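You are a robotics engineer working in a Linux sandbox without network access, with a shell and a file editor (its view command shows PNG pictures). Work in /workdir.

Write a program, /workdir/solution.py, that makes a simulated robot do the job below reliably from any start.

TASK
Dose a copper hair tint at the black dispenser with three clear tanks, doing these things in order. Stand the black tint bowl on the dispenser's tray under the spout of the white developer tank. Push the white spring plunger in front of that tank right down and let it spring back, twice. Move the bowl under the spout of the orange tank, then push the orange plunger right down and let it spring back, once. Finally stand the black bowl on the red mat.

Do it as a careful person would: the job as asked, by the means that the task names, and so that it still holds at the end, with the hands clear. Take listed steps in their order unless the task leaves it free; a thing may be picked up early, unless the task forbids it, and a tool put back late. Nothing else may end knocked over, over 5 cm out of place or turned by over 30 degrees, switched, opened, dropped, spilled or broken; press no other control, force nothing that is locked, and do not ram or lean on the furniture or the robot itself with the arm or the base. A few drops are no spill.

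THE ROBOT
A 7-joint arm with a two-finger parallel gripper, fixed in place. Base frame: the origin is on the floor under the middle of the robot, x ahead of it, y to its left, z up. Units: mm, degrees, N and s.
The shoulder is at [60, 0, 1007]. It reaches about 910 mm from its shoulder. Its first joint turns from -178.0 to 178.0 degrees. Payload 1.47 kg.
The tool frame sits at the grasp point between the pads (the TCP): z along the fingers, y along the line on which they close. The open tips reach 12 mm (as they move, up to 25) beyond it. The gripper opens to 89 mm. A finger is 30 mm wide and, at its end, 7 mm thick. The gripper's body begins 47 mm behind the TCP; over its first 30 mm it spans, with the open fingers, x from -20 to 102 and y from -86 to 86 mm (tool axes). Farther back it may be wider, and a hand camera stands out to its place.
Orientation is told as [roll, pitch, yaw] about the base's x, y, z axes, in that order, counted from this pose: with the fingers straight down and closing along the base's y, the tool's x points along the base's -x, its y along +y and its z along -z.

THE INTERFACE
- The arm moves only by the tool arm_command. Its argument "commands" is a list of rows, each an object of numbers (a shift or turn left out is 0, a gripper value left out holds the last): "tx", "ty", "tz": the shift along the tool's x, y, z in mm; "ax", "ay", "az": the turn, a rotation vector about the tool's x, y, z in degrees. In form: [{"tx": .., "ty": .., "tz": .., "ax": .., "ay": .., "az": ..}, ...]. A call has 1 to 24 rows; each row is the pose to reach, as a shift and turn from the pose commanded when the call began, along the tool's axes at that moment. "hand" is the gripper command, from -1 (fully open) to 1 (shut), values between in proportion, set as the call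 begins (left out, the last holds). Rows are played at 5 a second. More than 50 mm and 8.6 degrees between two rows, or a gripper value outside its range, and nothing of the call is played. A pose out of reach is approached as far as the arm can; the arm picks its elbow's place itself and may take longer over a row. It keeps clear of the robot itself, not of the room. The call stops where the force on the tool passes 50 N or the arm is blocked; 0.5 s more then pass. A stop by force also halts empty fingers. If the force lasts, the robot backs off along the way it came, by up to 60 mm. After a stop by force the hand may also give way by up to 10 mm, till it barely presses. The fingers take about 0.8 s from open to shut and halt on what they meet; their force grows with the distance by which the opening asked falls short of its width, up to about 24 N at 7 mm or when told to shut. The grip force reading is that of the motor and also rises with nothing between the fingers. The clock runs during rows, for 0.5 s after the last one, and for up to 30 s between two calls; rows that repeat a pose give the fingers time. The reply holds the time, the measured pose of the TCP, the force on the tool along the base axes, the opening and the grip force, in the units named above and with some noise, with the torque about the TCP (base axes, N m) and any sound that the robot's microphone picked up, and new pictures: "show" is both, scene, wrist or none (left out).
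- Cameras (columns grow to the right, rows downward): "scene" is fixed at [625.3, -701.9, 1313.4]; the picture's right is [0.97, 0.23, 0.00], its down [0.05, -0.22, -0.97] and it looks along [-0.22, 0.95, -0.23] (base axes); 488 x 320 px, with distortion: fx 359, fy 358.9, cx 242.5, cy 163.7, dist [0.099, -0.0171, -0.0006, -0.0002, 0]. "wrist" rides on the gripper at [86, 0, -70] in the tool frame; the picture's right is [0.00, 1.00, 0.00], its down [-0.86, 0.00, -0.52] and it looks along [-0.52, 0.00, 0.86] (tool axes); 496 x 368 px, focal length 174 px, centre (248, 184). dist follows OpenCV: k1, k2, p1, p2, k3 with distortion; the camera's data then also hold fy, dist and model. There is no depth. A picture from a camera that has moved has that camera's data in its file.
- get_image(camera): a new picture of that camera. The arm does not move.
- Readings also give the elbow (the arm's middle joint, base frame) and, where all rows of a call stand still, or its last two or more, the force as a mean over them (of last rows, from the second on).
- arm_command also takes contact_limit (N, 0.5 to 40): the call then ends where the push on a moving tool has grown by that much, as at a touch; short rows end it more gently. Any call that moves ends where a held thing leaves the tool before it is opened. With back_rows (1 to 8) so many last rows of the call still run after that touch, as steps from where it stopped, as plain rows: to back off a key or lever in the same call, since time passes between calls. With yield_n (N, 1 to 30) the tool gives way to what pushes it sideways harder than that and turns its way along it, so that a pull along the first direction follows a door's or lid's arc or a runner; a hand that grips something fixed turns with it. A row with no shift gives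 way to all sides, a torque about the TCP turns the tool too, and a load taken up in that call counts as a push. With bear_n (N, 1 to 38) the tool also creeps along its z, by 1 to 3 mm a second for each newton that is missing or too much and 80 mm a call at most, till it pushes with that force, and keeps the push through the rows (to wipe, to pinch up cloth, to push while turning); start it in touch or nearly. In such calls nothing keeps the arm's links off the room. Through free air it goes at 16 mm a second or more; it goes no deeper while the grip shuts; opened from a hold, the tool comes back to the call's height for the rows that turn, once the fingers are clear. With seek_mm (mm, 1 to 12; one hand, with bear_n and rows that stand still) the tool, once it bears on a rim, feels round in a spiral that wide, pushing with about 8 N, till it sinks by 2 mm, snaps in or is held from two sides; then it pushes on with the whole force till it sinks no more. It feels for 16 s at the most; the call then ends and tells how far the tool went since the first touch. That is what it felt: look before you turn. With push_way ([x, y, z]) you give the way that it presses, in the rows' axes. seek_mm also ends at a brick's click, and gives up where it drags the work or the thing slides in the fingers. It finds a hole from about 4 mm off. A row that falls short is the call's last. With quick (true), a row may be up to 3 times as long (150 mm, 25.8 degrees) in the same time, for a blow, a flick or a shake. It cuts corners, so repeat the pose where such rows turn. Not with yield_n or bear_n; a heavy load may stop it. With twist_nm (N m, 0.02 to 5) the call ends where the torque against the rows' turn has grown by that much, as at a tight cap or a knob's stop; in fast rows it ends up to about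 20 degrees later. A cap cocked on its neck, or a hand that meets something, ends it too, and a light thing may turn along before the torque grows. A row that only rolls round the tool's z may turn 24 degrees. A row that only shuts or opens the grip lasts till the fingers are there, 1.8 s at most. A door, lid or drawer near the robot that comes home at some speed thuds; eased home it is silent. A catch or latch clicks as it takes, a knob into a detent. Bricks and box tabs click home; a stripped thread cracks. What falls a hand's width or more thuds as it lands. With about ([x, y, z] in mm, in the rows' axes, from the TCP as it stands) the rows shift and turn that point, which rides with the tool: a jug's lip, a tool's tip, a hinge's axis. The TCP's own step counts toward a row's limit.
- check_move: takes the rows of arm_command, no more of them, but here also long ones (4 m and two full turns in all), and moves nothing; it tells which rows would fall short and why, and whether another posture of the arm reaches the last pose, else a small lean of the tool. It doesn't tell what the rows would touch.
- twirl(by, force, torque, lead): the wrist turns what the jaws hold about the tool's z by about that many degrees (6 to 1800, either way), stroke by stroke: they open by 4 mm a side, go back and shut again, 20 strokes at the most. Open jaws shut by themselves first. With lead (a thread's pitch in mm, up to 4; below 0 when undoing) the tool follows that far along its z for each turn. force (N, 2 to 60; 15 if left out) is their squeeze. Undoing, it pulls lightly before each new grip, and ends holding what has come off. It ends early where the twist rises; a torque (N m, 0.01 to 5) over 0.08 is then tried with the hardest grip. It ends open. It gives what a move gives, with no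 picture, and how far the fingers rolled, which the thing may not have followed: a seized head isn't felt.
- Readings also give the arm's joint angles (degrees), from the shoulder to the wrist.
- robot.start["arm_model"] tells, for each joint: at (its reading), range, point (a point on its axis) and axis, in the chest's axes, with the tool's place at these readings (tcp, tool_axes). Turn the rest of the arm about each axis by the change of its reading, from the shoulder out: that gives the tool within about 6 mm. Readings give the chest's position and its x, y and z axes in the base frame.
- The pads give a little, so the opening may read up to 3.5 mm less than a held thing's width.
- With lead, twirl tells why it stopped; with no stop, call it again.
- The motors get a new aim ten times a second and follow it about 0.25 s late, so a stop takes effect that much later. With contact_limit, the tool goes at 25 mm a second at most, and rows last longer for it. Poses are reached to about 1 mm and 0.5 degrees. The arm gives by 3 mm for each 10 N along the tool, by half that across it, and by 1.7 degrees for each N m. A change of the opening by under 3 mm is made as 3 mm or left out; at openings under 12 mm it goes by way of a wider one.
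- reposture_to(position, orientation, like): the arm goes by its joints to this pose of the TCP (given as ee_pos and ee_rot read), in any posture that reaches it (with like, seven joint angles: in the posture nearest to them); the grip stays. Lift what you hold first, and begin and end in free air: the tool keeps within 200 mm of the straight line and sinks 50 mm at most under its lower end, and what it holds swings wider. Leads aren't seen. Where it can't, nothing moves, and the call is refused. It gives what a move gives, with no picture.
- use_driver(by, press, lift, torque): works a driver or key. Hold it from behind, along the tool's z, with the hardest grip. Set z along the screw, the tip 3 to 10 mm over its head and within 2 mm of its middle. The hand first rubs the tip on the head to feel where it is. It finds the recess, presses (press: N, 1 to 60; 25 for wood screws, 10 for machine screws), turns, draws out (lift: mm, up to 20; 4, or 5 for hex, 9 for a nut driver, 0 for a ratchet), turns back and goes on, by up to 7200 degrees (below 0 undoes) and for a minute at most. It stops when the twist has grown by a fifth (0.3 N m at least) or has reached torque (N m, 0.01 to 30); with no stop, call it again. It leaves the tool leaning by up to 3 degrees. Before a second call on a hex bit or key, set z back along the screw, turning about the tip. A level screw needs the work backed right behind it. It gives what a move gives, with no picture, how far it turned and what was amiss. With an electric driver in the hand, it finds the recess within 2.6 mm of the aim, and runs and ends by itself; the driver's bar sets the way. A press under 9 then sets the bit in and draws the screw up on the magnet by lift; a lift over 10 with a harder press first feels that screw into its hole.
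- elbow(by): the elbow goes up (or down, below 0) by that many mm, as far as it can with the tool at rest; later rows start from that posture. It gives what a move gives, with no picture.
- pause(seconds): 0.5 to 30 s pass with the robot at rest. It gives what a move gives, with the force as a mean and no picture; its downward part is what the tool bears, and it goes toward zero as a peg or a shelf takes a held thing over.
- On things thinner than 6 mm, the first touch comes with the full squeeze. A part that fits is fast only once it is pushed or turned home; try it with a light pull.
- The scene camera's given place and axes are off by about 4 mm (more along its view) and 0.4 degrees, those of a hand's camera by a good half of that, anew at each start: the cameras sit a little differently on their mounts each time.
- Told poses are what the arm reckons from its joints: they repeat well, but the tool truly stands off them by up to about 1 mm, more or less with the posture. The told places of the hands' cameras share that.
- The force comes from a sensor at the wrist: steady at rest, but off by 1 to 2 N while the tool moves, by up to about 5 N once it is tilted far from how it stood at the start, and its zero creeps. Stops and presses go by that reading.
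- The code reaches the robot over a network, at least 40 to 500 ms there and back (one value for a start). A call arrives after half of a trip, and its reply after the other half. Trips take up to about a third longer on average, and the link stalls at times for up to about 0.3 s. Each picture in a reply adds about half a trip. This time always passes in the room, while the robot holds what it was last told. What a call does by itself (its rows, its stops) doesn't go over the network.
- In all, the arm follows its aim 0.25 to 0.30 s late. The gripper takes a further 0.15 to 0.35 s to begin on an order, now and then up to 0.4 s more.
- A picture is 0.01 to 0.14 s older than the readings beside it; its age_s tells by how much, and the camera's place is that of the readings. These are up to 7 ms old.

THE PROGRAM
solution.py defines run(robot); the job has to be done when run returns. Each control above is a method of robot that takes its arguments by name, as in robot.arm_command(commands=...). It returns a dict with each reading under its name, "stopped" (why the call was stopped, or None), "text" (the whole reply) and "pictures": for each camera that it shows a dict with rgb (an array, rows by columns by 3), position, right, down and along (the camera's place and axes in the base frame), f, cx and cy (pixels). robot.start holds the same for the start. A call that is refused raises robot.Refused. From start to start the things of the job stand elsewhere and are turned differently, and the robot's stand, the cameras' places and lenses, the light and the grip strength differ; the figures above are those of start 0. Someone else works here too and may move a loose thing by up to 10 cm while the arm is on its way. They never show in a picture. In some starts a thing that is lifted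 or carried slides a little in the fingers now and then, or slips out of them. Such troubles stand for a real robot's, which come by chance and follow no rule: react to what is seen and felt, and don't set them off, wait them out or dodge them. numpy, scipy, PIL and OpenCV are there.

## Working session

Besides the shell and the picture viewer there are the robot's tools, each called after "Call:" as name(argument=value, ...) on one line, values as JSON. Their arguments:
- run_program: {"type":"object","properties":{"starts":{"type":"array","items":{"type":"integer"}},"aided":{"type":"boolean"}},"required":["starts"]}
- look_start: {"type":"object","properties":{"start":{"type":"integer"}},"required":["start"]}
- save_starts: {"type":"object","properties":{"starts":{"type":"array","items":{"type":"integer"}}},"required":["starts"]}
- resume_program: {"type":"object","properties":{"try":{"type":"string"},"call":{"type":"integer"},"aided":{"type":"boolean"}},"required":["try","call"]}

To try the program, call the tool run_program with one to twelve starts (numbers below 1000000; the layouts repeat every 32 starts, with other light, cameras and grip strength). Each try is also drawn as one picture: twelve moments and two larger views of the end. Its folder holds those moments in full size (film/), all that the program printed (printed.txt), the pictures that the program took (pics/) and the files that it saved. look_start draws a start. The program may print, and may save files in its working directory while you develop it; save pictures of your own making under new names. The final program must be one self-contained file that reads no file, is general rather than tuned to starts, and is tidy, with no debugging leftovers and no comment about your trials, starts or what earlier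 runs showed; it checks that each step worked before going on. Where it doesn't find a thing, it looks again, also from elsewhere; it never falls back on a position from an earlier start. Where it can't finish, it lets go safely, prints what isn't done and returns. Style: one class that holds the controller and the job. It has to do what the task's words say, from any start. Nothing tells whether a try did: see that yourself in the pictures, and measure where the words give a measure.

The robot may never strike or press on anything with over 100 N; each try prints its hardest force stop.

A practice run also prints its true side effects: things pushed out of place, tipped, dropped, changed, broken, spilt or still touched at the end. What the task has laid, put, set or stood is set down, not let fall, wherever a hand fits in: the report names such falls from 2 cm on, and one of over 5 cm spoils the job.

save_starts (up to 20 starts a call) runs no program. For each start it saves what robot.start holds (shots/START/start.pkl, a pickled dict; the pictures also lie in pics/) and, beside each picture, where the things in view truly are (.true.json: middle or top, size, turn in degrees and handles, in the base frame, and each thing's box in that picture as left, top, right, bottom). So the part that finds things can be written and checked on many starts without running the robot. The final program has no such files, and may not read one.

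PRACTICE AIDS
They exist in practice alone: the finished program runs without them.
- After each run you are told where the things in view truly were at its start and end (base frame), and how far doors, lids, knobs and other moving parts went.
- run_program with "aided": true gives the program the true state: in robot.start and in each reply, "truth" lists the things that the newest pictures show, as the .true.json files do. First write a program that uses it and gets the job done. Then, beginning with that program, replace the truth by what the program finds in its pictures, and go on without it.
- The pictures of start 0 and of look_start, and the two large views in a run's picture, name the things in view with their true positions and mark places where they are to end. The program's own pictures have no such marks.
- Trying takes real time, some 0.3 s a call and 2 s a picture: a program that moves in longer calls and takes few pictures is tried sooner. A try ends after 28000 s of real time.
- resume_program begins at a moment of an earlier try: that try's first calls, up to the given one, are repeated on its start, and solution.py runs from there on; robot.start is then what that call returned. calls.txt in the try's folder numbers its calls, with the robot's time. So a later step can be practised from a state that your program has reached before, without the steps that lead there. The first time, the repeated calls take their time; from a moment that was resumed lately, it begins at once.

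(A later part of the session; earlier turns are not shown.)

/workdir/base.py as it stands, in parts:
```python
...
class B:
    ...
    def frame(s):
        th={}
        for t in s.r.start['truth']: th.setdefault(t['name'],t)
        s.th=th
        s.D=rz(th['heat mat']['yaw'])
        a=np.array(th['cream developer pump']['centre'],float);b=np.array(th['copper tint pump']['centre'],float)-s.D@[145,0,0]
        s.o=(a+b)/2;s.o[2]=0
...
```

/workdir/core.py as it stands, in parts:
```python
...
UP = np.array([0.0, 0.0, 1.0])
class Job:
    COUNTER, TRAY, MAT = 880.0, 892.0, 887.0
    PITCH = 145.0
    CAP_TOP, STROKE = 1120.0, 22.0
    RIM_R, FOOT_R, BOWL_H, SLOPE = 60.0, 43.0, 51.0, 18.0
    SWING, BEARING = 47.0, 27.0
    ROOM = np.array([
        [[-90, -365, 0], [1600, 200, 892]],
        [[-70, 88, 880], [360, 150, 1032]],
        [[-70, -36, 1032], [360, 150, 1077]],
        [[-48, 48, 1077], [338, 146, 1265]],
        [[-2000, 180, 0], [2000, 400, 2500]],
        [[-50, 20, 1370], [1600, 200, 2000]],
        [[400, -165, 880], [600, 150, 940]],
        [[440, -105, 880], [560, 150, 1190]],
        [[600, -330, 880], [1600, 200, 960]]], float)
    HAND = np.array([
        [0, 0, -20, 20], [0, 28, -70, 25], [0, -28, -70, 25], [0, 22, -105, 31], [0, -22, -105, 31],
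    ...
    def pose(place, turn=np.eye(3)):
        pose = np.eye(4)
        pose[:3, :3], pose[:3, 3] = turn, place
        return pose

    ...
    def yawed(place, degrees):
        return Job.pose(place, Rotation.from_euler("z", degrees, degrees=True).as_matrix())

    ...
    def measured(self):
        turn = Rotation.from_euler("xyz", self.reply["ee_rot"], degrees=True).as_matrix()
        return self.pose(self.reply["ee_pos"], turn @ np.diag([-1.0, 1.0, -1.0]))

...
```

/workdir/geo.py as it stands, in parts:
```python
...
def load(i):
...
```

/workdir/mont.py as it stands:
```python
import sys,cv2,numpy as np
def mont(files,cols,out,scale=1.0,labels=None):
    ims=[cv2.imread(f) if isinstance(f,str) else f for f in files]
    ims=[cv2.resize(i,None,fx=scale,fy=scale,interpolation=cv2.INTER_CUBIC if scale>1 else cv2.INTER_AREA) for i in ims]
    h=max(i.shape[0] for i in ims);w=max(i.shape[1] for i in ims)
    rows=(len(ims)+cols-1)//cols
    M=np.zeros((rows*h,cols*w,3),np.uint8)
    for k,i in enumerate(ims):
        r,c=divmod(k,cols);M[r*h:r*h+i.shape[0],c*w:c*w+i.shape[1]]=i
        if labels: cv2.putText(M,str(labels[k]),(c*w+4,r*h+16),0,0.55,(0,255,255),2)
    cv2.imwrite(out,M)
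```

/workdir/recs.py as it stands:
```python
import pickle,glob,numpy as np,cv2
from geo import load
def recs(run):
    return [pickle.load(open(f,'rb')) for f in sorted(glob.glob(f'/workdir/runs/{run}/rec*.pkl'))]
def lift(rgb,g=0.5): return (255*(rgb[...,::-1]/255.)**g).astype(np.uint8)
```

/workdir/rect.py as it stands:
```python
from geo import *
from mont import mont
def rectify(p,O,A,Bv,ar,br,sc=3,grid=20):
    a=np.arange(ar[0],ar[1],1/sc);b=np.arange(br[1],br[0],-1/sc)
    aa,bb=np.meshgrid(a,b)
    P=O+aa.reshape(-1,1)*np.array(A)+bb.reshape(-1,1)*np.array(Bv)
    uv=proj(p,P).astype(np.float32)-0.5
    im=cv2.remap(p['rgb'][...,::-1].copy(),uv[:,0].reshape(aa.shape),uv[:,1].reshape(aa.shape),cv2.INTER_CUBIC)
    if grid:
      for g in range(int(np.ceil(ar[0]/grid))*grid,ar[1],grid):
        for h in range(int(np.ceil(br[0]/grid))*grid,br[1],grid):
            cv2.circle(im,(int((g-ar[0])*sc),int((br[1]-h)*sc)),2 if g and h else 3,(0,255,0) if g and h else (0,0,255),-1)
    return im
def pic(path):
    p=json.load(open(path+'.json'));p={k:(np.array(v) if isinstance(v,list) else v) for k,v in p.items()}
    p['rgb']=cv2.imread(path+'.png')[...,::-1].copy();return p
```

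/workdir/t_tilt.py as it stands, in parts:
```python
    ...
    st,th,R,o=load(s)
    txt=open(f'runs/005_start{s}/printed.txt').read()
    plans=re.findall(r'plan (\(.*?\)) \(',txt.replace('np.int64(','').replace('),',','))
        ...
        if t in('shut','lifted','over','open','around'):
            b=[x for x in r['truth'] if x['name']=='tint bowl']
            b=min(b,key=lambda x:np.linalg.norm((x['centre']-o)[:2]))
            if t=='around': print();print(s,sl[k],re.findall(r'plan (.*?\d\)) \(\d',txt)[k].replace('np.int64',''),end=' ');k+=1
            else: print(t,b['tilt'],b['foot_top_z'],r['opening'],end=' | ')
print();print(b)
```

```bash
cd /workdir && mkdir -p src && cat > src/vision.py <<'E'

    # ---- pictures

    def camera(self, picture):
        """Pose of a picture's camera in the dispenser's frame."""
        turn = np.stack([picture["right"], picture["down"], picture["along"]], 1)
        return np.linalg.inv(self.station) @ self.pose(picture["position"], turn)

    @staticmethod
    def project(picture, camera, points):
        """Pixels of points; those behind the camera land outside the picture."""
        local = (points - camera[:3, 3]) @ camera[:3, :3]
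        flat = local[..., :2] / np.maximum(local[..., 2:], 1.0)
        spread = np.minimum((flat ** 2).sum(-1, keepdims=True), 2.0)
        k1, k2 = picture.get("dist", (0.0, 0.0))[:2]
        pixels = flat * (1 + k1 * spread + k2 * spread ** 2) * picture["f"] + [picture["cx"] - 0.5, picture["cy"] - 0.5]
        return np.where(local[..., 2:] > 1.0, np.clip(pixels, -9999, 9999), -9999)

    @staticmethod
    def sample(image, pixels, outside=0.0):
        pixels = pixels.astype(np.float32)
        return cv2.remap(image, pixels[..., 0], pixels[..., 1], cv2.INTER_LINEAR, borderValue=[outside] * 4)

    @staticmethod
    def sheet(xs, ys, height):
        """A level grid of points, indexed by y and x."""
        return np.stack(np.meshgrid(xs, ys, [height]), -1)[:, :, 0]

    @staticmethod
    def colours(picture):
        """Maps of how dark, orange and red each pixel is, from 0 to 1."""
        rgb = cv2.GaussianBlur(picture["rgb"].astype(np.float32), (0, 0), 0.8) + 4
        red, green, blue = np.moveaxis(rgb, 2, 0)
        bright = rgb.max(2)
        lit = np.clip(bright / np.percentile(bright, 80) * 6 - 2.4, 0, 1)
        return {"dark": 1 - lit,
                "orange": lit * np.clip((red - green) / red * 6 - 1.6, 0, 1) * np.clip((green - blue) / green * 5 - 0.5, 0, 1),
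                "red": np.clip((red - green) / red * 8 - 2, 0, 1) * np.clip((blue - green) / red * 25 + 1.5, 0, 1) * (red > 60)}

    # ---- finding the dispenser

    def search_dispenser(self, picture):
        """Best match of the dispenser's colours on a grid of places and turns: (match, pose)."""
        tanks = self.PITCH * np.arange(3)
        marks = [("dark", self.TRAY, 2, [(x, y) for x in (-50, 72, 217, 340) for y in (-68, -20)]),
                 ("dark", self.COUNTER, -1.5, [(x, -110) for x in (-50, 72, 217, 340)] + [(390, -60)]),
                 ("dark", 1077, 1.5, [(x, y) for x in (-50, 72, 217, 340) for y in (-20, 20)]),
                 ("dark", 1054, 0.7, [(72, -36), (217, -36)]),
                 ("dark", 1054, -0.7, [(x + dx, -36) for x in tanks for dx in (-30, 30)]),
                 ("dark", 1150, -0.7, [(-20, 97), (20, 97)]),
                 ("orange", 1150, 1.5, [(125, 97), (165, 97), (145, 77), (145, 117)]),
                 ("orange", 1113, 0.5, [(145, 0)])]
        cell, reach, margin = 12.0, 100, 36
        grid = cell * np.arange(-reach - margin, reach + margin + 1)
        maps, camera = self.colours(picture), self.camera(picture)
        layers = [self.sample(2 * maps[colour] - 1, self.project(picture, camera, self.sheet(grid, grid, height)))
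                  * (weight / len(spots)) for colour, height, weight, spots in marks]
        best = (-np.inf, None)
        for yaw in range(0, 360, 3):
            turn = self.yawed([0, 0, 0], yaw)[:2, :2]
            match = sum(layer[j:j + 2 * reach + 1, i:i + 2 * reach + 1] for layer, mark in zip(layers, marks)
                        for i, j in np.rint(np.array(mark[3]) @ turn.T / cell).astype(int) + margin)
            j, i = np.unravel_index(match.argmax(), match.shape)
            if match[j, i] > best[0]:
                best = match[j, i], self.yawed([grid[i + margin], grid[j + margin], 0], yaw)
        return best[0] / sum(abs(mark[2]) for mark in marks), self.station @ best[1]
E
cat > t_coarse.py <<'E'
import time,sys
from geo import *
exec(open('core.py').read()+open('src/vision.py').read())
for s in range(40):
    st,th,R,o=load(s)
    class Rb: start=st
    J=Job(Rb);t=time.time()
    m,S=J.search_dispenser(st['pictures']['scene']);t=time.time()-t
    E=np.linalg.inv(J.pose(o,R))@S
    m2,S2=J.search_dispenser(st['pictures']['wrist']);E2=np.linalg.inv(J.pose(o,R))@S2
    f=lambda E:(np.round((E@[145,0,0,1])[:2]-[145,0]),round(np.degrees(np.arctan2(E[1,0],E[0,0]))))
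    print(s,'%.2f'%m,*f(E),'| wrist %.2f'%m2,*f(E2),'%.2fs'%t)
E
python t_coarse.py
```

```text
0 0.94 [ 20. -18.] 3 | wrist 0.63 [ 4. -9.] 0 0.16s
1 0.87 [-3. 15.] 0 | wrist 0.58 [-127. -111.] -72 0.16s
2 0.96 [15.  1.] 0 | wrist 0.61 [ 3. -7.] -3 0.16s
3 0.98 [-5. -7.] 0 | wrist 0.52 [7. 1.] 3 0.16s
4 0.96 [-15. -45.] 0 | wrist 0.60 [-3. -1.] 3 0.15s
5 0.99 [-1.  1.] -3 | wrist 0.84 [11. -3.] 0 0.16s
6 0.98 [13. 15.] -3 | wrist 0.36 [-1116.   300.] 138 0.17s
7 0.99 [-11.   5.] 0 | wrist 0.79 [13.  5.] 0 0.17s
8 0.99 [  1. -23.] 3 | wrist 0.88 [ 1. -7.] 0 0.16s
9 0.95 [ 1. -9.] 0 | wrist 0.59 [10.  7.] 3 0.16s
10 0.97 [25. 19.] 0 | wrist 0.38 [789. 188.] 36 0.15s
11 0.93 [-12. -16.] -3 | wrist 0.64 [ 5. -1.] 3 0.16s
12 0.97 [ 9. -7.] 0 | wrist 0.80 [ 1. -6.] -3 0.15s
13 0.94 [1. 3.] 0 | wrist 0.50 [13.  3.] 0 0.16s
14 0.95 [13. -5.] -3 | wrist 0.40 [-11.  -9.] 0 0.15s
15 0.92 [-7.  2.] 0 | wrist 0.88 [18.  3.] -3 0.15s
16 0.91 [  3. -19.] 0 | wrist 0.85 [15.  5.] 0 0.15s
17 0.98 [ 7. 13.] 0 | wrist 0.66 [7. 1.] 0 0.16s
18 1.00 [7. 1.] 0 | wrist 0.64 [-5. -7.] -3 0.16s
19 0.99 [17. 39.] 0 | wrist 0.49 [-7. -9.] 0 0.15s
20 0.97 [ 9. -7.] 0 | wrist 0.53 [-9.  2.] -3 0.15s
21 0.92 [ 2. -1.] 0 | wrist 0.97 [-15.  -1.] 0 0.13s
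22 0.99 [  8. -10.] 0 | wrist 0.37 [-1. -1.] 0 0.13s
23 1.00 [  8. -16.] 0 | wrist 0.51 [  8. -16.] 0 0.13s
24 0.87 [21.  3.] 0 | wrist 0.72 [-3. -9.] 0 0.13s
25 0.90 [ 9. -4.] -3 | wrist 0.38 [-2. -1.] -12 0.13s
26 0.99 [ 1. -0.] 0 | wrist 0.58 [9. 1.] -3 0.13s
27 1.00 [ 1. -1.] 3 | wrist 0.53 [ 13. -17.] -3 0.13s
28 1.00 [-7. -8.] 0 | wrist 0.53 [18.  9.] -3 0.14s
29 0.75 [-37. -19.] 0 | wrist 0.95 [-1.  5.] 0 0.13s
30 1.00 [9. 1.] -3 | wrist 0.69 [10. -8.] 0 0.15s
31 0.80 [ 7. -7.] 0 | wrist 0.52 [19.  5.] 0 0.14s
32 0.92 [ 29. -17.] 0 | wrist 0.51 [3. 6.] 6 0.15s
33 1.00 [ -3. -21.] 0 | wrist 0.79 [9. 3.] 0 0.15s
34 0.84 [ -9. -11.] 0 | wrist 0.65 [  3. -11.] 0 0.15s
35 0.96 [-5. -3.] -3 | wrist 0.50 [-143.  132.] -51 0.15s
36 0.95 [-3. -5.] -3 | wrist 0.79 [-15.   3.] 0 0.15s
37 0.96 [-1.  5.] 3 | wrist 0.96 [-1. -3.] 0 0.16s
38 0.95 [-11. -21.] -3 | wrist 0.68 [ 1. -1.] 0 0.16s
39 0.99 [ 1. -3.] -3 | wrist 0.72 [13.  5.] 0 0.16s
```

```bash
cd /workdir && cat > t_dims.py <<'E'
from recs import *
from rect import rectify
from mont import mont
ims=[];lab=[]
acc={}
for s in (1,3,5,9,12,24,25,27):
    st,th,R,o=load(s)
    for t,r in recs(f'005_start{s}'):
        if t in('survey',):
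            p=r['pictures']['wrist']
            ims.append(rectify(p,o+R@[0,-36,0],R[:,0],[0,0,1],(-90,380),(1025,1085),sc=2,grid=0))
            acc.setdefault('lab',[]).append(ims[-1].astype(float))
            acc.setdefault('t892',[]).append(rectify(p,o+[0,0,892],R[:,0],R[:,1],(-90,380),(-110,20),sc=2,grid=0).astype(float))
            acc.setdefault('t880',[]).append(rectify(p,o+[0,0,880],R[:,0],R[:,1],(-90,380),(-110,20),sc=2,grid=0).astype(float))
            acc.setdefault('cap',[]).append(rectify(p,o+[0,0,1120],R[:,0],R[:,1],(-90,380),(-40,40),sc=2,grid=0).astype(float))
m={k:np.mean(v,0) for k,v in acc.items()}
cv2.imwrite('v/a.png',np.vstack([m['lab'],m['t892'],m['t880'],m['cap']]+ims[:5]).astype(np.uint8))
def edges(prof,x0,step):
    g=np.gradient(cv2.GaussianBlur(prof[None].astype(np.float32),(0,0),1.5)[0]);a=abs(g)
    return [(round(x0+step*i,1),round(float(g[i]),1)) for i in range(1,len(g)-1) if a[i]>a[i-1] and a[i]>=a[i+1] and a[i]>0.45*a.max()]
L=m['lab'].mean(2)
print('label x',edges(L[48:70].mean(0),-90,.5))
for c in (0,145,290): print('label z',edges(L[:,(c+50)*2:(c+130)*2].mean(1),1085,-.5))
T=m['t892'].mean(2);print('tray x',edges(T[120:180].mean(0),-90,.5))
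T=m['t880'].mean(2);print('tray y',edges(T[:,260:400].mean(1),20,-.5),edges(T[:,820:880].mean(1),20,-.5))
C=m['cap'].max(2);print('cap x',edges(C[76:84].mean(0),-90,.5),'y',edges(C[:,176:184].mean(1),40,-.5),edges(C[:,466:474].mean(1),40,-.5))
E
python t_dims.py
```

```text
label x [(-75.5, -7.7), (-71.5, -7.7), (-62.0, 8.4), (-56.5, 10.9), (56.0, -16.7), (91.5, 14.3), (200.5, -7.8), (204.0, -13.1), (235.5, 11.0), (238.5, 10.7)]
label z [(1061.0, 13.4), (1041.0, -15.0)]
label z [(1060.5, 11.0), (1041.0, -13.9)]
label z [(1061.0, 8.9), (1041.5, -10.0)]
tray x [(-85.5, -4.0), (-75.5, -2.1), (-71.5, -3.3), (366.0, 3.4)]
tray y [(-81.0, 5.2)] [(-80.5, 3.5), (-88.5, 1.7)]
cap x [(-22.0, 10.9), (-16.0, 9.7), (21.5, -7.0), (126.5, 7.9), (166.0, -14.6), (353.5, -11.9)] y [(-38.0, -10.2)] [(20.0, 3.9), (-32.5, -6.7), (-38.0, -6.8)]
```

View /workdir/v/a.png

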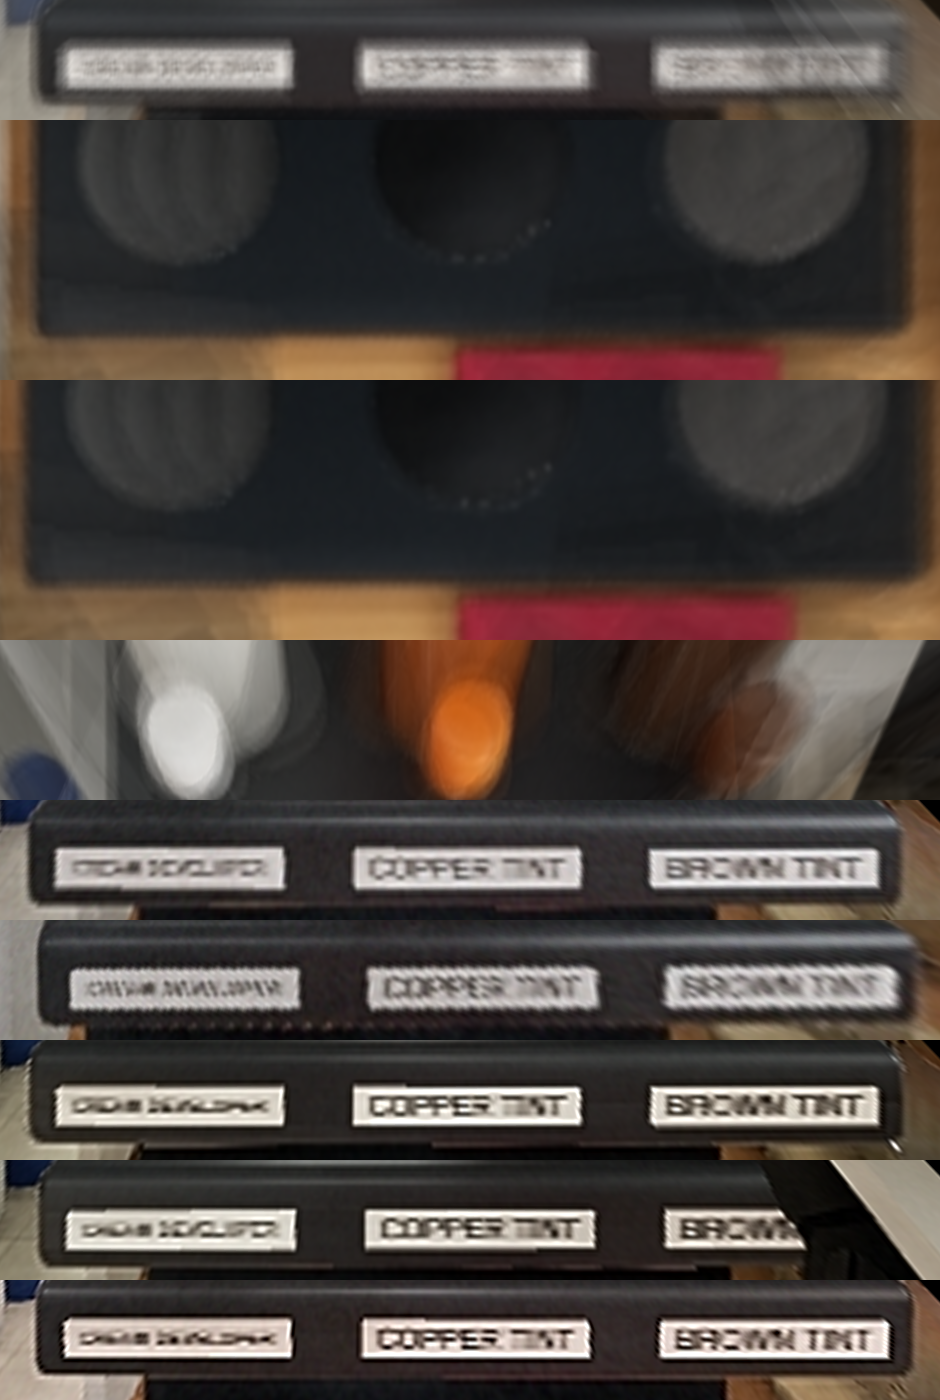

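```bash
cd /workdir && cat > t_bundle.py <<'E'
from recs import *
from scipy.optimize import least_squares
exec(open('core.py').read()+open('src/vision.py').read())
def crosses(eye,points,boxes):
    rays=points[...,None,None,:]-eye
    shares=(np.asarray(boxes,float)-eye)/np.where(rays==0,1e-9,rays)
    enter,leave=shares.min(-2).max(-1),shares.max(-2).min(-1)
    return ((enter<leave)&(enter<0.97)&(leave>0)).any(-1)
def handboxes(op):
    g=op/2
    return [[[-17,g-2,-22],[17,g+14,27]],[[-16,g-4,-45],[16,g+34,-12]],[[-25,0,-200],[25,g+58,-38]],[[-38,0,-200],[38,52,-80]]]
def hid(J,p,r,P):
    T=np.linalg.inv(J.station)@r;cam=J.camera(p)
    L=(P-T[:3,3])@T[:3,:3];L[...,1]=abs(L[...,1]);e=(cam[:3,3]-T[:3,3])@T[:3,:3]
    return crosses(e,L,handboxes(p['op']))
def model(d):
    yf,zc,hw,hh,ty,xl,xr=d;E=[]
    for c in (0,145,290):
        for s in (1,-1):
            for x in np.linspace(-48,48,5): E.append([[c+x,yf,zc+s*hh],[1,0,0],[0,0,-s]])
            for z in (-5,0,5): E.append([[c+s*hw,yf,zc+z],[0,0,1],[-s,0,0]])
    for x in np.linspace(-55,345,14): E.append([[x,ty,882],[1,0,0],[0,-1,0]])
    for y in (-70,-55,-40,-25):
        E.append([[xl,y,890],[0,1,0],[-1,0,0]]);E.append([[xr,y,890],[0,1,0],[1,0,0]])
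    return np.array(E,float).transpose(1,0,2)
def hits(J,p,cam,E,reach):
    grey=np.sqrt(p['rgb'].max(2).astype(np.float32))
    at,al,li=[J.project(p,cam,E[0]+k) for k in (0,E[1],E[2])]
    n=(al-at)[:,::-1]*[1,-1];n/=np.linalg.norm(n,axis=1,keepdims=True)+1e-9;n*=np.sign(((li-at)*n).sum(1,keepdims=True))
    st=np.arange(-reach-1,reach+1.1,.5)
    prof=np.mean([J.sample(grey,at[:,None]+st[:,None]*n[:,None]+k*n[:,None,::-1]*[1,-1],np.nan) for k in (-1,0,1)],0)
    g=np.nan_to_num(prof[:,4:]-prof[:,:-4]);st=st[2:-2]
    w=np.maximum(g-0.7*g.max(1,keepdims=True),0)*(abs(st-st[g.argmax(1)][:,None])<=1.5)
    off=(w*st).sum(1)/(w.sum(1)+1e-9)
    return at+off[:,None]*n,n,g.max(1)
if __name__=='__main__':
  d=np.array([-40,1054,57,10,-82,-70,360.]);data=[]
  for s in (3,5,9,24,25,27,1,12):
    st,th,R,o=load(s)
    class Rb: start=st
    J=Job(Rb);J.station=J.pose(o,R);V=[]
    for t,r in recs(f'005_start{s}')[:3 if s in (1,12) else 99]:
        if t in('survey','overlook','overlook2','prepress'):
            J.reply=r;V.append((dict(r['pictures']['wrist'],op=r['opening']),J.measured(),t))
    data.append((J,V))
  x=np.r_[d,np.zeros(6*len(data))]
  trim=lambda v:Job.pose(v[:3],Rotation.from_rotvec(v[3:],degrees=True).as_matrix())
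  for reach in (4,3,2):
    obs=[]
    E=model(x[:7])
    for k,(J,V) in enumerate(data):
        for p,T,t in V:
            cam=J.camera(p)
            h,n,g=hits(J,p,cam@trim(x[7+6*k:13+6*k]),E,reach)
            ok=(g>1.5)&~hid(J,p,T,E[0])&~crosses(cam[:3,3],E[0],[[[-70,-38,1032],[360,150,1077]]])
            if t!='survey': ok[48:]=False
            obs.append((k,J,p,cam,h,n,ok))
    def res(x):
        E=model(x[:7])
        return np.concatenate([((J.project(p,cam@trim(x[7+6*k:13+6*k]),E[0])-h)*n).sum(1)[ok]/0.5 for k,J,p,cam,h,n,ok in obs]+[x[7:]/np.tile([2,2,2,.25,.25,.25],len(data))])
    r=least_squares(res,x,loss='soft_l1');x=r.x
    print(np.round(x[:7],1),len(r.fun),np.median(abs(r.fun))*.5)
  print(np.round(x[7:].reshape(-1,6),2))
E
python t_bundle.py
```

```text
[ -41.  1055.5   55.6    9.4  -83.6  -73.9  364.8] 2037 0.239612171217362
[ -41.  1055.4   55.5    9.4  -83.7  -73.7  364.7] 2071 0.2568747804329122
[ -41.  1055.4   55.5    9.4  -83.6  -73.7  364.7] 2071 0.2574817446560326
[[ 1.25 -2.66  1.87  0.1  -0.18 -0.03]
 [ 1.55 -0.41  4.31  0.05  0.05 -0.15]
 [ 0.63 -0.34  5.07 -0.16  0.02  0.11]
 [ 2.14 -1.17  1.74 -0.34  0.14  0.18]
 [ 1.    0.48 -3.15 -0.19  0.38  0.11]
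 [-3.03 -0.05  0.36 -0.13  0.25  0.12]
 [ 0.27 -1.31  1.06  0.24 -0.13  0.05]
 [ 0.11 -0.66 -2.56  0.08 -0.19 -0.15]]
```

```bash
cd /workdir && cat > src/vision.py <<'E'

    # ---- pictures

    def view(self):
        """The newest wrist picture, with the state of the hand that shows in it."""
        return dict(self.reply["pictures"]["wrist"], tool=self.measured(), opening=self.reply["opening"])

    def camera(self, picture):
        """Pose of a picture's camera in the dispenser's frame."""
        turn = np.stack([picture["right"], picture["down"], picture["along"]], 1)
        return np.linalg.inv(self.station) @ self.pose(picture["position"], turn) @ self.trim

    def project(self, picture, points):
        """Pixels of points; those behind the camera land outside the picture."""
        camera = self.camera(picture)
        local = (points - camera[:3, 3]) @ camera[:3, :3]
        flat = local[..., :2] / np.maximum(local[..., 2:], 1.0)
        spread = np.minimum((flat ** 2).sum(-1, keepdims=True), 2.0)
        k1, k2 = picture.get("dist", (0.0, 0.0))[:2]
        pixels = flat * (1 + k1 * spread + k2 * spread ** 2) * picture["f"] + [picture["cx"], picture["cy"]] - 0.5
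        return np.where(local[..., 2:] > 1.0, np.clip(pixels, -9999, 9999), -9999)

    @staticmethod
    def sample(image, pixels):
        pixels = pixels.astype(np.float32)
        return cv2.remap(image, pixels[..., 0], pixels[..., 1], cv2.INTER_LINEAR)

    @staticmethod
    def sheet(xs, ys, height):
        """A level grid of points, indexed by y and x."""
        return np.stack(np.meshgrid(xs, ys, [height]), -1)[:, :, 0]

    @staticmethod
    def colours(picture):
        """Maps of each pixel's tone, and of how dark, orange and red it is (0 to 1)."""
        rgb = cv2.GaussianBlur(picture["rgb"].astype(np.float32), (0, 0), 0.7) + 4
        red, green, blue = np.moveaxis(rgb, 2, 0)
        bright = rgb.max(2) / np.percentile(rgb.max(2), 80)
        lit = np.clip(bright * 6 - 2.4, 0, 1)
        redder = (red - green) / red
        return {"tone": np.sqrt(bright), "dark": (1 - lit) * np.clip(2.5 - (red - green) / 20, 0, 1),
                "orange": lit * np.clip(redder * 6 - 1.6, 0, 1) * np.clip((green - blue) / green * 5 - 0.5, 0, 1),
                "red": np.clip(redder * 8 - 1.2, 0, 1) * np.clip((blue - green) / red * 25 + 1.5, 0, 1) * (red > 60)}

    @staticmethod
    def blocked(eye, points, boxes):
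        """Whether a box lies between the eye and each point."""
        rays = points[..., None, :] - eye + 1e-6
        low, high = (boxes[:, 0] - eye) / rays, (boxes[:, 1] - eye) / rays
        enter, leave = np.minimum(low, high).max(-1), np.maximum(low, high).min(-1)
        return ((enter < leave) & (enter < 0.97) & (leave > 0)).any(-1)

    def visible(self, view, points):
        """Whether points lie in the picture with neither the hand nor the dispenser before them."""
        eye, tool = self.camera(view)[:3, 3], np.linalg.inv(self.station) @ view["tool"]
        half = view["opening"] / 2
        hand = np.array([[[-17, half - 2, -22], [17, half + 14, 27]], [[-16, half - 4, -45], [16, half + 34, -12]],
                         [[-25, -5, -200], [25, half + 58, -38]], [[-38, -5, -200], [38, 52, -80]]])
        local = (points - tool[:3, 3]) @ tool[:3, :3]
        local[..., 1] = np.abs(local[..., 1])
        pixels = self.project(view, points)
        return (((pixels > 3) & (pixels < np.array(view["rgb"].shape[1::-1]) - 4)).all(-1)
                & ~self.blocked((eye - tool[:3, 3]) @ tool[:3, :3], local, hand)
                & ~self.blocked(eye, points, self.ROOM[1:3]))

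    def edges(self, view, points, along, lighter, reach):
        """The strongest edge within reach pixels across each model point: its pixel, normal and step.

        The edge runs along the given direction; lighter points to its lighter side, or is None for either.
        """
        at = self.project(view, points)
        way = self.project(view, points + along) - at
        way /= np.linalg.norm(way, axis=1, keepdims=True) + 1e-9
        normal = way[:, ::-1] * [1, -1]
        if lighter is not None:
            normal *= np.sign(((self.project(view, points + lighter) - at) * normal).sum(1, keepdims=True))
        steps, tone = np.arange(-reach - 1, reach + 1.1, 0.5), self.colours(view)["tone"]
        profile = np.mean([self.sample(tone, (at + side * way)[:, None] + steps[:, None] * normal[:, None])
                           for side in (-1.5, 0, 1.5)], 0)
        rise, steps = profile[:, 4:] - profile[:, :-4], steps[2:-2]
        rise = np.abs(rise) if lighter is None else rise
        weight = np.maximum(rise - 0.7 * rise.max(1, keepdims=True), 0)
        weight *= np.abs(steps - steps[rise.argmax(1), None]) <= 1.5
        offset = weight @ steps / (weight.sum(1) + 1e-9)
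        return at + offset[:, None] * normal, normal, rise.max(1) * self.visible(view, points)

    # ---- the dispenser

    def search_dispenser(self, picture, cell, reach, yaws):
        """Match (1 at best) and pose of the dispenser's colours, on a grid round the present frame."""
        marks = [("dark", self.TRAY, 2, [(x, y) for x in (-55, 72, 217, 345) for y in (-72, -20)]),
                 ("dark", self.COUNTER, -1.5, [(x, -102) for x in (-50, 72, 217, 340)] + [(385, -60)]),
                 ("dark", 1077, 1.5, [(x, y) for x in (-55, 72, 217, 345) for y in (-25, 10)]),
                 ("dark", 1055, 0.7, [(72, -41), (217, -41)]),
                 ("dark", 1055, -0.7, [(tank * self.PITCH + x, -41) for tank in range(3) for x in (-45, 45)]),
                 ("dark", 1150, -0.7, [(-20, 97), (20, 97)]),
                 ("orange", 1150, 1.5, [(125, 97), (165, 97), (145, 77), (145, 117)]),
                 ("orange", 1113, 0.5, [(145, 0)])]
        cells, margin = int(reach / cell), int(400 / cell) + 1
        grid, maps = cell * np.arange(-cells - margin, cells + margin + 1), self.colours(picture)
        layers = [self.sample(2 * maps[colour] - 1, self.project(picture, self.sheet(grid, grid, height)))
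                  * (weight / len(spots)) for colour, height, weight, spots in marks]
        found = []
        for yaw in yaws:
            turn = self.yawed([0, 0, 0], yaw)[:2, :2]
            match = sum(layer[j:j + 2 * cells + 1, i:i + 2 * cells + 1] for layer, mark in zip(layers, marks)
                        for i, j in np.rint(np.array(mark[3]) @ turn.T / cell).astype(int) + margin)
            j, i = np.unravel_index(match.argmax(), match.shape)
            found.append((match[j, i], grid[i + margin], grid[j + margin], yaw))
        match, x, y, yaw = max(found)
        return match / sum(abs(mark[2]) for mark in marks), self.station @ self.yawed([x, y, 0], yaw)

    def fit_dispenser(self, views):
        """Fit the frame and the wrist camera's mount to the labels' and the tray's edges; tells if they fit."""
        lines = [[(x, -83.6, 882), (1, 0, 0), (0, -1, 0)] for x in np.linspace(-55, 345, 14)]
        for side in (1, -1):
            lines += [[(145.5 + side * 219, y, 890), (0, 1, 0), (side, 0, 0)] for y in (-70, -55, -40, -25)]
            for tank in self.PITCH * np.arange(3):
                lines += [[(tank + x, -41, 1055.4 + side * 9.4), (1, 0, 0), (0, 0, -side)] for x in range(-48, 49, 24)]
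                lines += [[(tank + side * 55.5, -41, 1055.4 + z), (0, 0, 1), (-side, 0, 0)] for z in (-5, 0, 5)]
        points, along, lighter = np.array(lines, float).transpose(1, 0, 2)
        rough, values = self.station, np.zeros(9)

        def misses(values, found):
            self.station = rough @ self.yawed([values[0], values[1], 0], values[2])
            self.trim = self.pose(values[3:6], Rotation.from_rotvec(values[6:], degrees=True).as_matrix())
            across = [2 * ((self.project(view, points) - at) * normal).sum(1)[step > 0.06]
                      for view, (at, normal, step) in zip(views, found)]
            return np.concatenate(across + [values[3:6] / 2.5, values[6:] / 0.25])

        for reach in (9, 7, 4, 3, 2):
            found = [self.edges(view, points, along, lighter, reach) for view in views]
            values = least_squares(misses, values, loss="soft_l1", args=(found,)).x
            left = misses(values, found)[:-6]
        self.q = (np.abs(left) < 2).sum() / sum(self.visible(view, points).sum() for view in views)
        return (np.abs(left) < 2).sum() > 0.65 * max(60, sum(self.visible(view, points).sum() for view in views))
E
cat > t_fit.py <<'E'
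import time,sys
from recs import *
from scipy.optimize import least_squares
exec(open('core.py').read().replace('-70, -36, 1032], [360','-73, -41, 1032], [363')+open('src/vision.py').read())
f=lambda E:(np.round((E@[72,0,0,1])[:2]-[72,0],1),round(np.degrees(np.arctan2(E[1,0],E[0,0])),2))
def calib(s,run=None,nv=2):
    st,th,R,o=load(s)
    class Rb: start=st
    J=Job(Rb);J.trim=np.eye(4);T=np.linalg.inv(J.pose(o,R))
    m,J.station=J.search_dispenser(st['pictures']['scene'],12,1200,range(0,360,3))
    V=[]
    for t,r in recs(run or f'005_start{s}'):
        if t=='survey': J.reply=r;V.append(J.view())
    t0=time.time()
    m2,J.station=J.search_dispenser(V[0],3,75,np.arange(-8,8.1,1));e=f(T@J.station)
    ok=J.fit_dispenser(V[:nv])
    print(s,'%.2f %.2f'%(m,m2),*e,'fit',ok,'%.2f'%J.q,*f(T@J.station),np.round(J.trim[:3,3],1),'%.1fs'%(time.time()-t0))
    return J,T
if __name__=='__main__':
  for nv in (1,2):
    for s in (3,5,9,24,25,27,1,12): calib(s,nv=nv)
E
python t_fit.py
```

```text
3 0.99 0.95 [-8.   8.5] -2.0 fit True 0.91 [-2.7 -0.2] 0.03 [1. 0. 3.] 0.4s
5 0.97 0.93 [2.  6.5] -2.0 fit True 1.00 [ 1.4 -0.3] -0.06 [ 1.2 -0.   6.1] 0.2s
9 0.89 0.91 [-6.5  0.2] -0.0 fit True 0.88 [0.  0.3] 0.11 [1.3 0.  6.3] 0.2s
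24 0.93 0.89 [ 3.  11.5] 2.0 fit True 0.95 [-0.6  2.9] 0.22 [ 1.3 -0.   3.5] 0.3s
25 0.93 0.96 [0.1 7.1] -0.0 fit True 0.85 [0.8 2. ] 0.13 [0.4 0.  0.9] 0.3s
27 0.98 0.96 [-2.5 -1.4] -1.0 fit True 0.91 [ 1.9 -0.3] 0.09 [ 0.6 -0.   1.5] 0.3s
1 0.84 0.93 [0. 3.] -0.0 fit True 1.00 [-2.1 -1.2] 0.04 [0.1 0.  0.3] 0.3s
12 0.99 0.96 [-9.4  4. ] -1.0 fit True 0.92 [-0.4 -0.3] -0.04 [-0.7  0.  -1.3] 0.3s
3 0.99 0.95 [-8.   8.5] -2.0 fit True 0.94 [ 0.2 -1. ] -0.09 [ 1.9 -2.2  2.3] 0.5s
5 0.97 0.93 [2.  6.5] -2.0 fit True 0.96 [ 1.2 -0.5] -0.19 [1.4 0.3 5.4] 0.4s
9 0.89 0.91 [-6.5  0.2] -0.0 fit True 0.91 [-0.2  0.3] -0.05 [2.4 0.9 6.7] 0.4s
24 0.93 0.89 [ 3.  11.5] 2.0 fit True 0.98 [0.2 0.2] 0.3 [3.6 0.2 1.8] 0.4s
25 0.93 0.96 [0.1 7.1] -0.0 fit True 0.91 [-0.7 -0.9] 0.18 [ 0.7  0.1 -2.8] 0.3s
27 0.98 0.96 [-2.5 -1.4] -1.0 fit True 0.96 [1.2 0.8] -0.13 [0.  0.6 0.5] 0.3s
1 0.84 0.93 [0. 3.] -0.0 fit True 1.02 [-0.3  0.2] 0.02 [ 0.  -1.5  1.3] 0.5s
12 0.99 0.96 [-9.4  4. ] -1.0 fit True 0.95 [ 0.2 -0.7] -0.02 [ 0.2 -0.4 -1.9] 0.5s
```

```bash
cd /workdir && cat > src/vision2.py <<'E'

    # ---- the bowl and the mat

    def search_rim(self, view, level, xs, ys):
        """How well a dark ring of the rim's size fits at each place, for a bowl standing at that level."""
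        points = self.sheet(xs, ys, level + self.BOWL_H)
        pixels, maps = self.project(view, points), self.colours(view)
        seen = cv2.erode(self.visible(view, points).astype(np.float32), np.ones((3, 3)))
        tone = self.sample(maps["tone"], pixels)
        dx, dy = cv2.Sobel(tone, -1, 1, 0), cv2.Sobel(tone, -1, 0, 1)
        gain = seen / (dx ** 2 + dy ** 2 + 0.1 ** 2)
        x, y = np.meshgrid(*[(xs[1] - xs[0]) * np.arange(-36, 37)] * 2)
        radius, angle = np.hypot(x, y), np.arctan2(y, x)
        ring = np.exp(-((radius - self.RIM_R + 0.5) / 2.5) ** 2)
        wall = (np.abs(radius - 52) < 4) * 1.0

        def mean(image, shape, pattern=1.0):
            return cv2.filter2D(image, -1, shape * pattern / shape.sum(), borderType=cv2.BORDER_CONSTANT)

        rim = mean(gain * (dx ** 2 - dy ** 2), ring, np.cos(2 * angle)) + mean(gain * 2 * dx * dy, ring, np.sin(2 * angle))
        dark = mean(seen * self.sample(maps["dark"], pixels), wall) / (mean(seen, wall) + 0.02)
        return rim / (0.75 * mean(seen, ring) + 0.25) * np.clip(dark / 0.7, 0, 1)

    def find_bowl(self, view):
        """The middle of the bowl's foot, or None."""
        xs, found = np.arange(-200.0, 480.0, 2.0), []
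        for level, ys, near, far in ((self.COUNTER + 3, np.arange(-470.0, 0.0, 2.0), -400, -80),
                                     (self.TRAY, np.arange(-200.0, 110.0, 2.0), -130, 40)):
            match = self.search_rim(view, level, xs, ys) * ((ys > near) & (ys < far))[:, None]
            j, i = np.unravel_index(match.argmax(), match.shape)
            found.append((match[j, i], xs[i], ys[j], level))
            match[max(0,j-10):j+10,max(0,i-10):i+10]=0;self.second=max(match.max(),getattr(self,'second',0))
        match, *foot = max(found)
        self.q = match, max(self.second,min(found)[0] if np.hypot(*np.subtract(found[0],found[1])[1:3])>25 else 0);self.second=0;self.raw=np.array(foot)
        return self.fit_rim(view, np.array(foot))

    def fit_rim(self, view, foot):
        angles = np.radians(np.arange(0, 360, 5))
        out = np.stack([np.cos(angles), np.sin(angles), 0 * angles], 1)
        rim, level = self.RIM_R * out + self.BOWL_H * UP, foot[2]
        for reach in (3, 2):
            at, normal, step = self.edges(view, foot + rim, np.cross(UP, out), None, reach)
            sight = self.camera(view)[:3, 3] - foot - rim
            outline = (sight * (out - 0.3 * UP)).sum(1) < 0
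            weight = np.clip(step / 0.1, 0, 1) * np.where(outline, 2.0, 0.7)
            foot = least_squares(lambda foot: np.append(weight * ((self.project(view, foot + rim) - at) * normal).sum(1),
                                                        (foot[2] - level) / 1.5), foot, loss="soft_l1").x
        return foot
E
cat > t_bowl.py <<'E'
import t_fit,time,sys
from t_fit import *
exec(open('core.py').read().replace('-70, -36, 1032], [360','-73, -41, 1032], [363')+open('src/vision.py').read()+open('src/vision2.py').read(),t_fit.__dict__)
def truebowl(r,T):
    B=[x for x in r['truth'] if x['name']=='tint bowl' and (T@np.r_[x['centre'],1])[0]<500]
    if not B: return None,None,None
    b=B[0];tab=b['yaw']+np.degrees(np.arctan2(T[1,0],T[0,0]))
    c=(T@np.r_[b['centre'],1])[:3]-15*np.array([np.cos(np.radians(tab)),np.sin(np.radians(tab)),0]);c[2]=np.mean(b['foot_top_z'])-25.5
    return c,(tab+90+180)%360-180,b['tilt']
if __name__=='__main__':
  res={}
  for s in (3,5,9,24,25,27,12):
    J,T=calib(s)
    for k,(t,r) in enumerate(recs(f'005_start{s}')[:17 if s==12 else 99]):
        c,tab,tilt=truebowl(r,T)
        if c is None or t in('pressed','lifted','carried','over','shut'): continue
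        J.reply=r;v=J.view();t0=time.time();b=J.find_bowl(v)
        a=np.radians(np.arange(0,360,10));vis=J.visible(v,c+np.stack([60*np.cos(a),60*np.sin(a),51+0*a],1)).mean()
        e=(T@J.station@np.r_[b,1])[:3]-c
        res.setdefault((t,'tray' if c[1]>-80 else 'mat' if c[0]>150 else 'cnt'),[]).append((s,k,*J.q,vis,*e))
  print(time.time()-t0)
  for k,v in res.items():
    v=np.array(v);bad=np.hypot(v[:,5],v[:,6])>8;g=v[~bad]
    print(k,len(v),*(['q %.2f-%.2f second %.2f vis %.2f-%.2f'%(g[:,2].min(),g[:,2].max(),g[:,3].max(),g[:,4].min(),g[:,4].max()),'xy max %.1f'%np.hypot(g[:,5],g[:,6]).max(),'z %.1f..%.1f'%(g[:,7].min(),g[:,7].max())] if len(g) else []),'BAD',[(int(b[0]),int(b[1]),round(float(b[2]),2),round(float(b[4]),2)) for b in v[bad]])
E
python t_bowl.py | tail -22
```

```text
5 0.97 0.93 [2.  6.5] -2.0 fit True 0.96 [ 1.2 -0.5] -0.19 [1.4 0.3 5.4] 0.4s
9 0.89 0.91 [-6.5  0.2] -0.0 fit True 0.91 [-0.2  0.3] -0.05 [2.4 0.9 6.7] 0.4s
24 0.93 0.89 [ 3.  11.5] 2.0 fit True 0.98 [0.2 0.2] 0.3 [3.6 0.2 1.8] 0.5s
25 0.93 0.96 [0.1 7.1] -0.0 fit True 0.91 [-0.7 -0.9] 0.18 [ 0.7  0.1 -2.8] 0.3s
27 0.98 0.96 [-2.5 -1.4] -1.0 fit True 0.96 [1.2 0.8] -0.13 [0.  0.6 0.5] 0.3s
12 0.99 0.96 [-9.4  4. ] -1.0 fit True 0.95 [ 0.2 -0.7] -0.02 [ 0.2 -0.4 -1.9] 0.4s
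0.2794153690338135
('survey', 'cnt') 14 q 0.45-0.91 second 0.47 vis 0.22-1.00 xy max 4.1 z -14.8..3.0 BAD []
('overlook', 'cnt') 7 q 0.66-0.78 second 0.42 vis 0.72-0.78 xy max 4.4 z -8.2..-4.1 BAD []
('backed', 'cnt') 7 q 0.64-0.73 second 0.37 vis 0.72-0.75 xy max 4.0 z -4.8..-2.1 BAD []
('around', 'cnt') 7 q 0.58-0.73 second 0.45 vis 0.64-0.69 xy max 3.9 z -2.8..3.0 BAD []
('open', 'tray') 13 q 0.49-0.63 second 0.35 vis 0.64-0.69 xy max 4.7 z -4.7..-1.4 BAD []
('backed2', 'tray') 13 q 0.49-0.72 second 0.43 vis 0.72-0.78 xy max 4.8 z -5.0..-1.1 BAD []
('overlook2', 'tray') 13 q 0.52-0.65 second 0.47 vis 0.64-0.83 xy max 6.9 z -6.3..-1.4 BAD []
('prepress', 'tray') 13 q 0.40-0.40 second 0.32 vis 0.22-0.22 xy max 3.1 z 0.1..0.1 BAD [(3, 12, 0.5, 0.22), (3, 25, 0.49, 0.17), (5, 12, 0.45, 0.19), (5, 26, 0.39, 0.22), (9, 12, 0.48, 0.08), (9, 26, 0.4, 0.08), (24, 12, 0.42, 0.0), (24, 26, 0.41, 0.0), (25, 26, 0.3, 0.08), (27, 12, 0.41, 0.19), (27, 26, 0.38, 0.08), (12, 12, 0.39, 0.0)]
('hover', 'tray') 13 q 0.30-0.42 second 0.36 vis 0.14-0.19 xy max 2.3 z -0.1..-0.0 BAD [(3, 13, 0.48, 0.25), (3, 26, 0.3, 0.08), (5, 13, 0.37, 0.08), (5, 27, 0.38, 0.22), (9, 13, 0.33, 0.14), (9, 27, 0.31, 0.06), (24, 27, 0.35, 0.17), (25, 27, 0.32, 0.11), (27, 13, 0.36, 0.11), (27, 27, 0.4, 0.08), (12, 13, 0.33, 0.17)]
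('overlook', 'tray') 13 q 0.45-0.62 second 0.47 vis 0.64-0.83 xy max 7.0 z -6.7..-0.5 BAD [(3, 28, 0.5, 0.78)]
('backed', 'tray') 12 q 0.48-0.61 second 0.41 vis 0.75-0.78 xy max 3.7 z -4.0..-0.4 BAD []
('around', 'tray') 12 q 0.44-0.62 second 0.43 vis 0.64-0.69 xy max 3.2 z -3.8..-1.3 BAD []
('open', 'mat') 6 q 0.61-0.76 second 0.49 vis 0.64-0.69 xy max 4.3 z -4.2..-1.3 BAD []
('backed2', 'mat') 6 q 0.69-0.80 second 0.45 vis 0.75-0.78 xy max 3.2 z -4.9..-2.8 BAD []
('overlook2', 'mat') 6 q 0.72-0.84 second 0.43 vis 0.72-0.83 xy max 4.3 z -7.9..-4.7 BAD []
```

```bash
cd /workdir && cat > t_show.py <<'E'
from t_bowl import *
from mont import mont
ims=[];lab=[]
for s in (3,5,9,24,25,27):
    J,T=calib(s)
    R=recs(f'005_start{s}')
    for k in [i for i,(t,r) in enumerate(R) if t=='overlook2'][:2]+[i for i,(t,r) in enumerate(R) if t=='overlook'][1:3]+[i for i,(t,r) in enumerate(R) if t=='backed'][2:3]:
        t,r=R[k];c,tab,tilt=truebowl(r,T);J.reply=r;v=J.view()
        c=(np.linalg.inv(T@J.station)@np.r_[c,1])[:3]
        P=J.sheet(c[0]+np.arange(-110,110,.65),c[1]-np.arange(-110,110,.65),c[2]+51)
        im=J.sample(lift(v['rgb'],0.45).copy(),J.project(v,P));vis=J.visible(v,P);im[~vis,0]=np.minimum(im[~vis,0].astype(int)+70,255)
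        for a in np.radians(np.arange(0,360,15)): cv2.circle(im,(int((110+60*np.cos(a))/.65),int((110+60*np.sin(a))/.65)),1,(0,255,0),-1)
        ims.append(im);lab.append(f'{s} {k} {t}')
mont(ims,5,'v/a.png',1,lab)
E
python t_show.py >/dev/null
```

```text
(no output)
```

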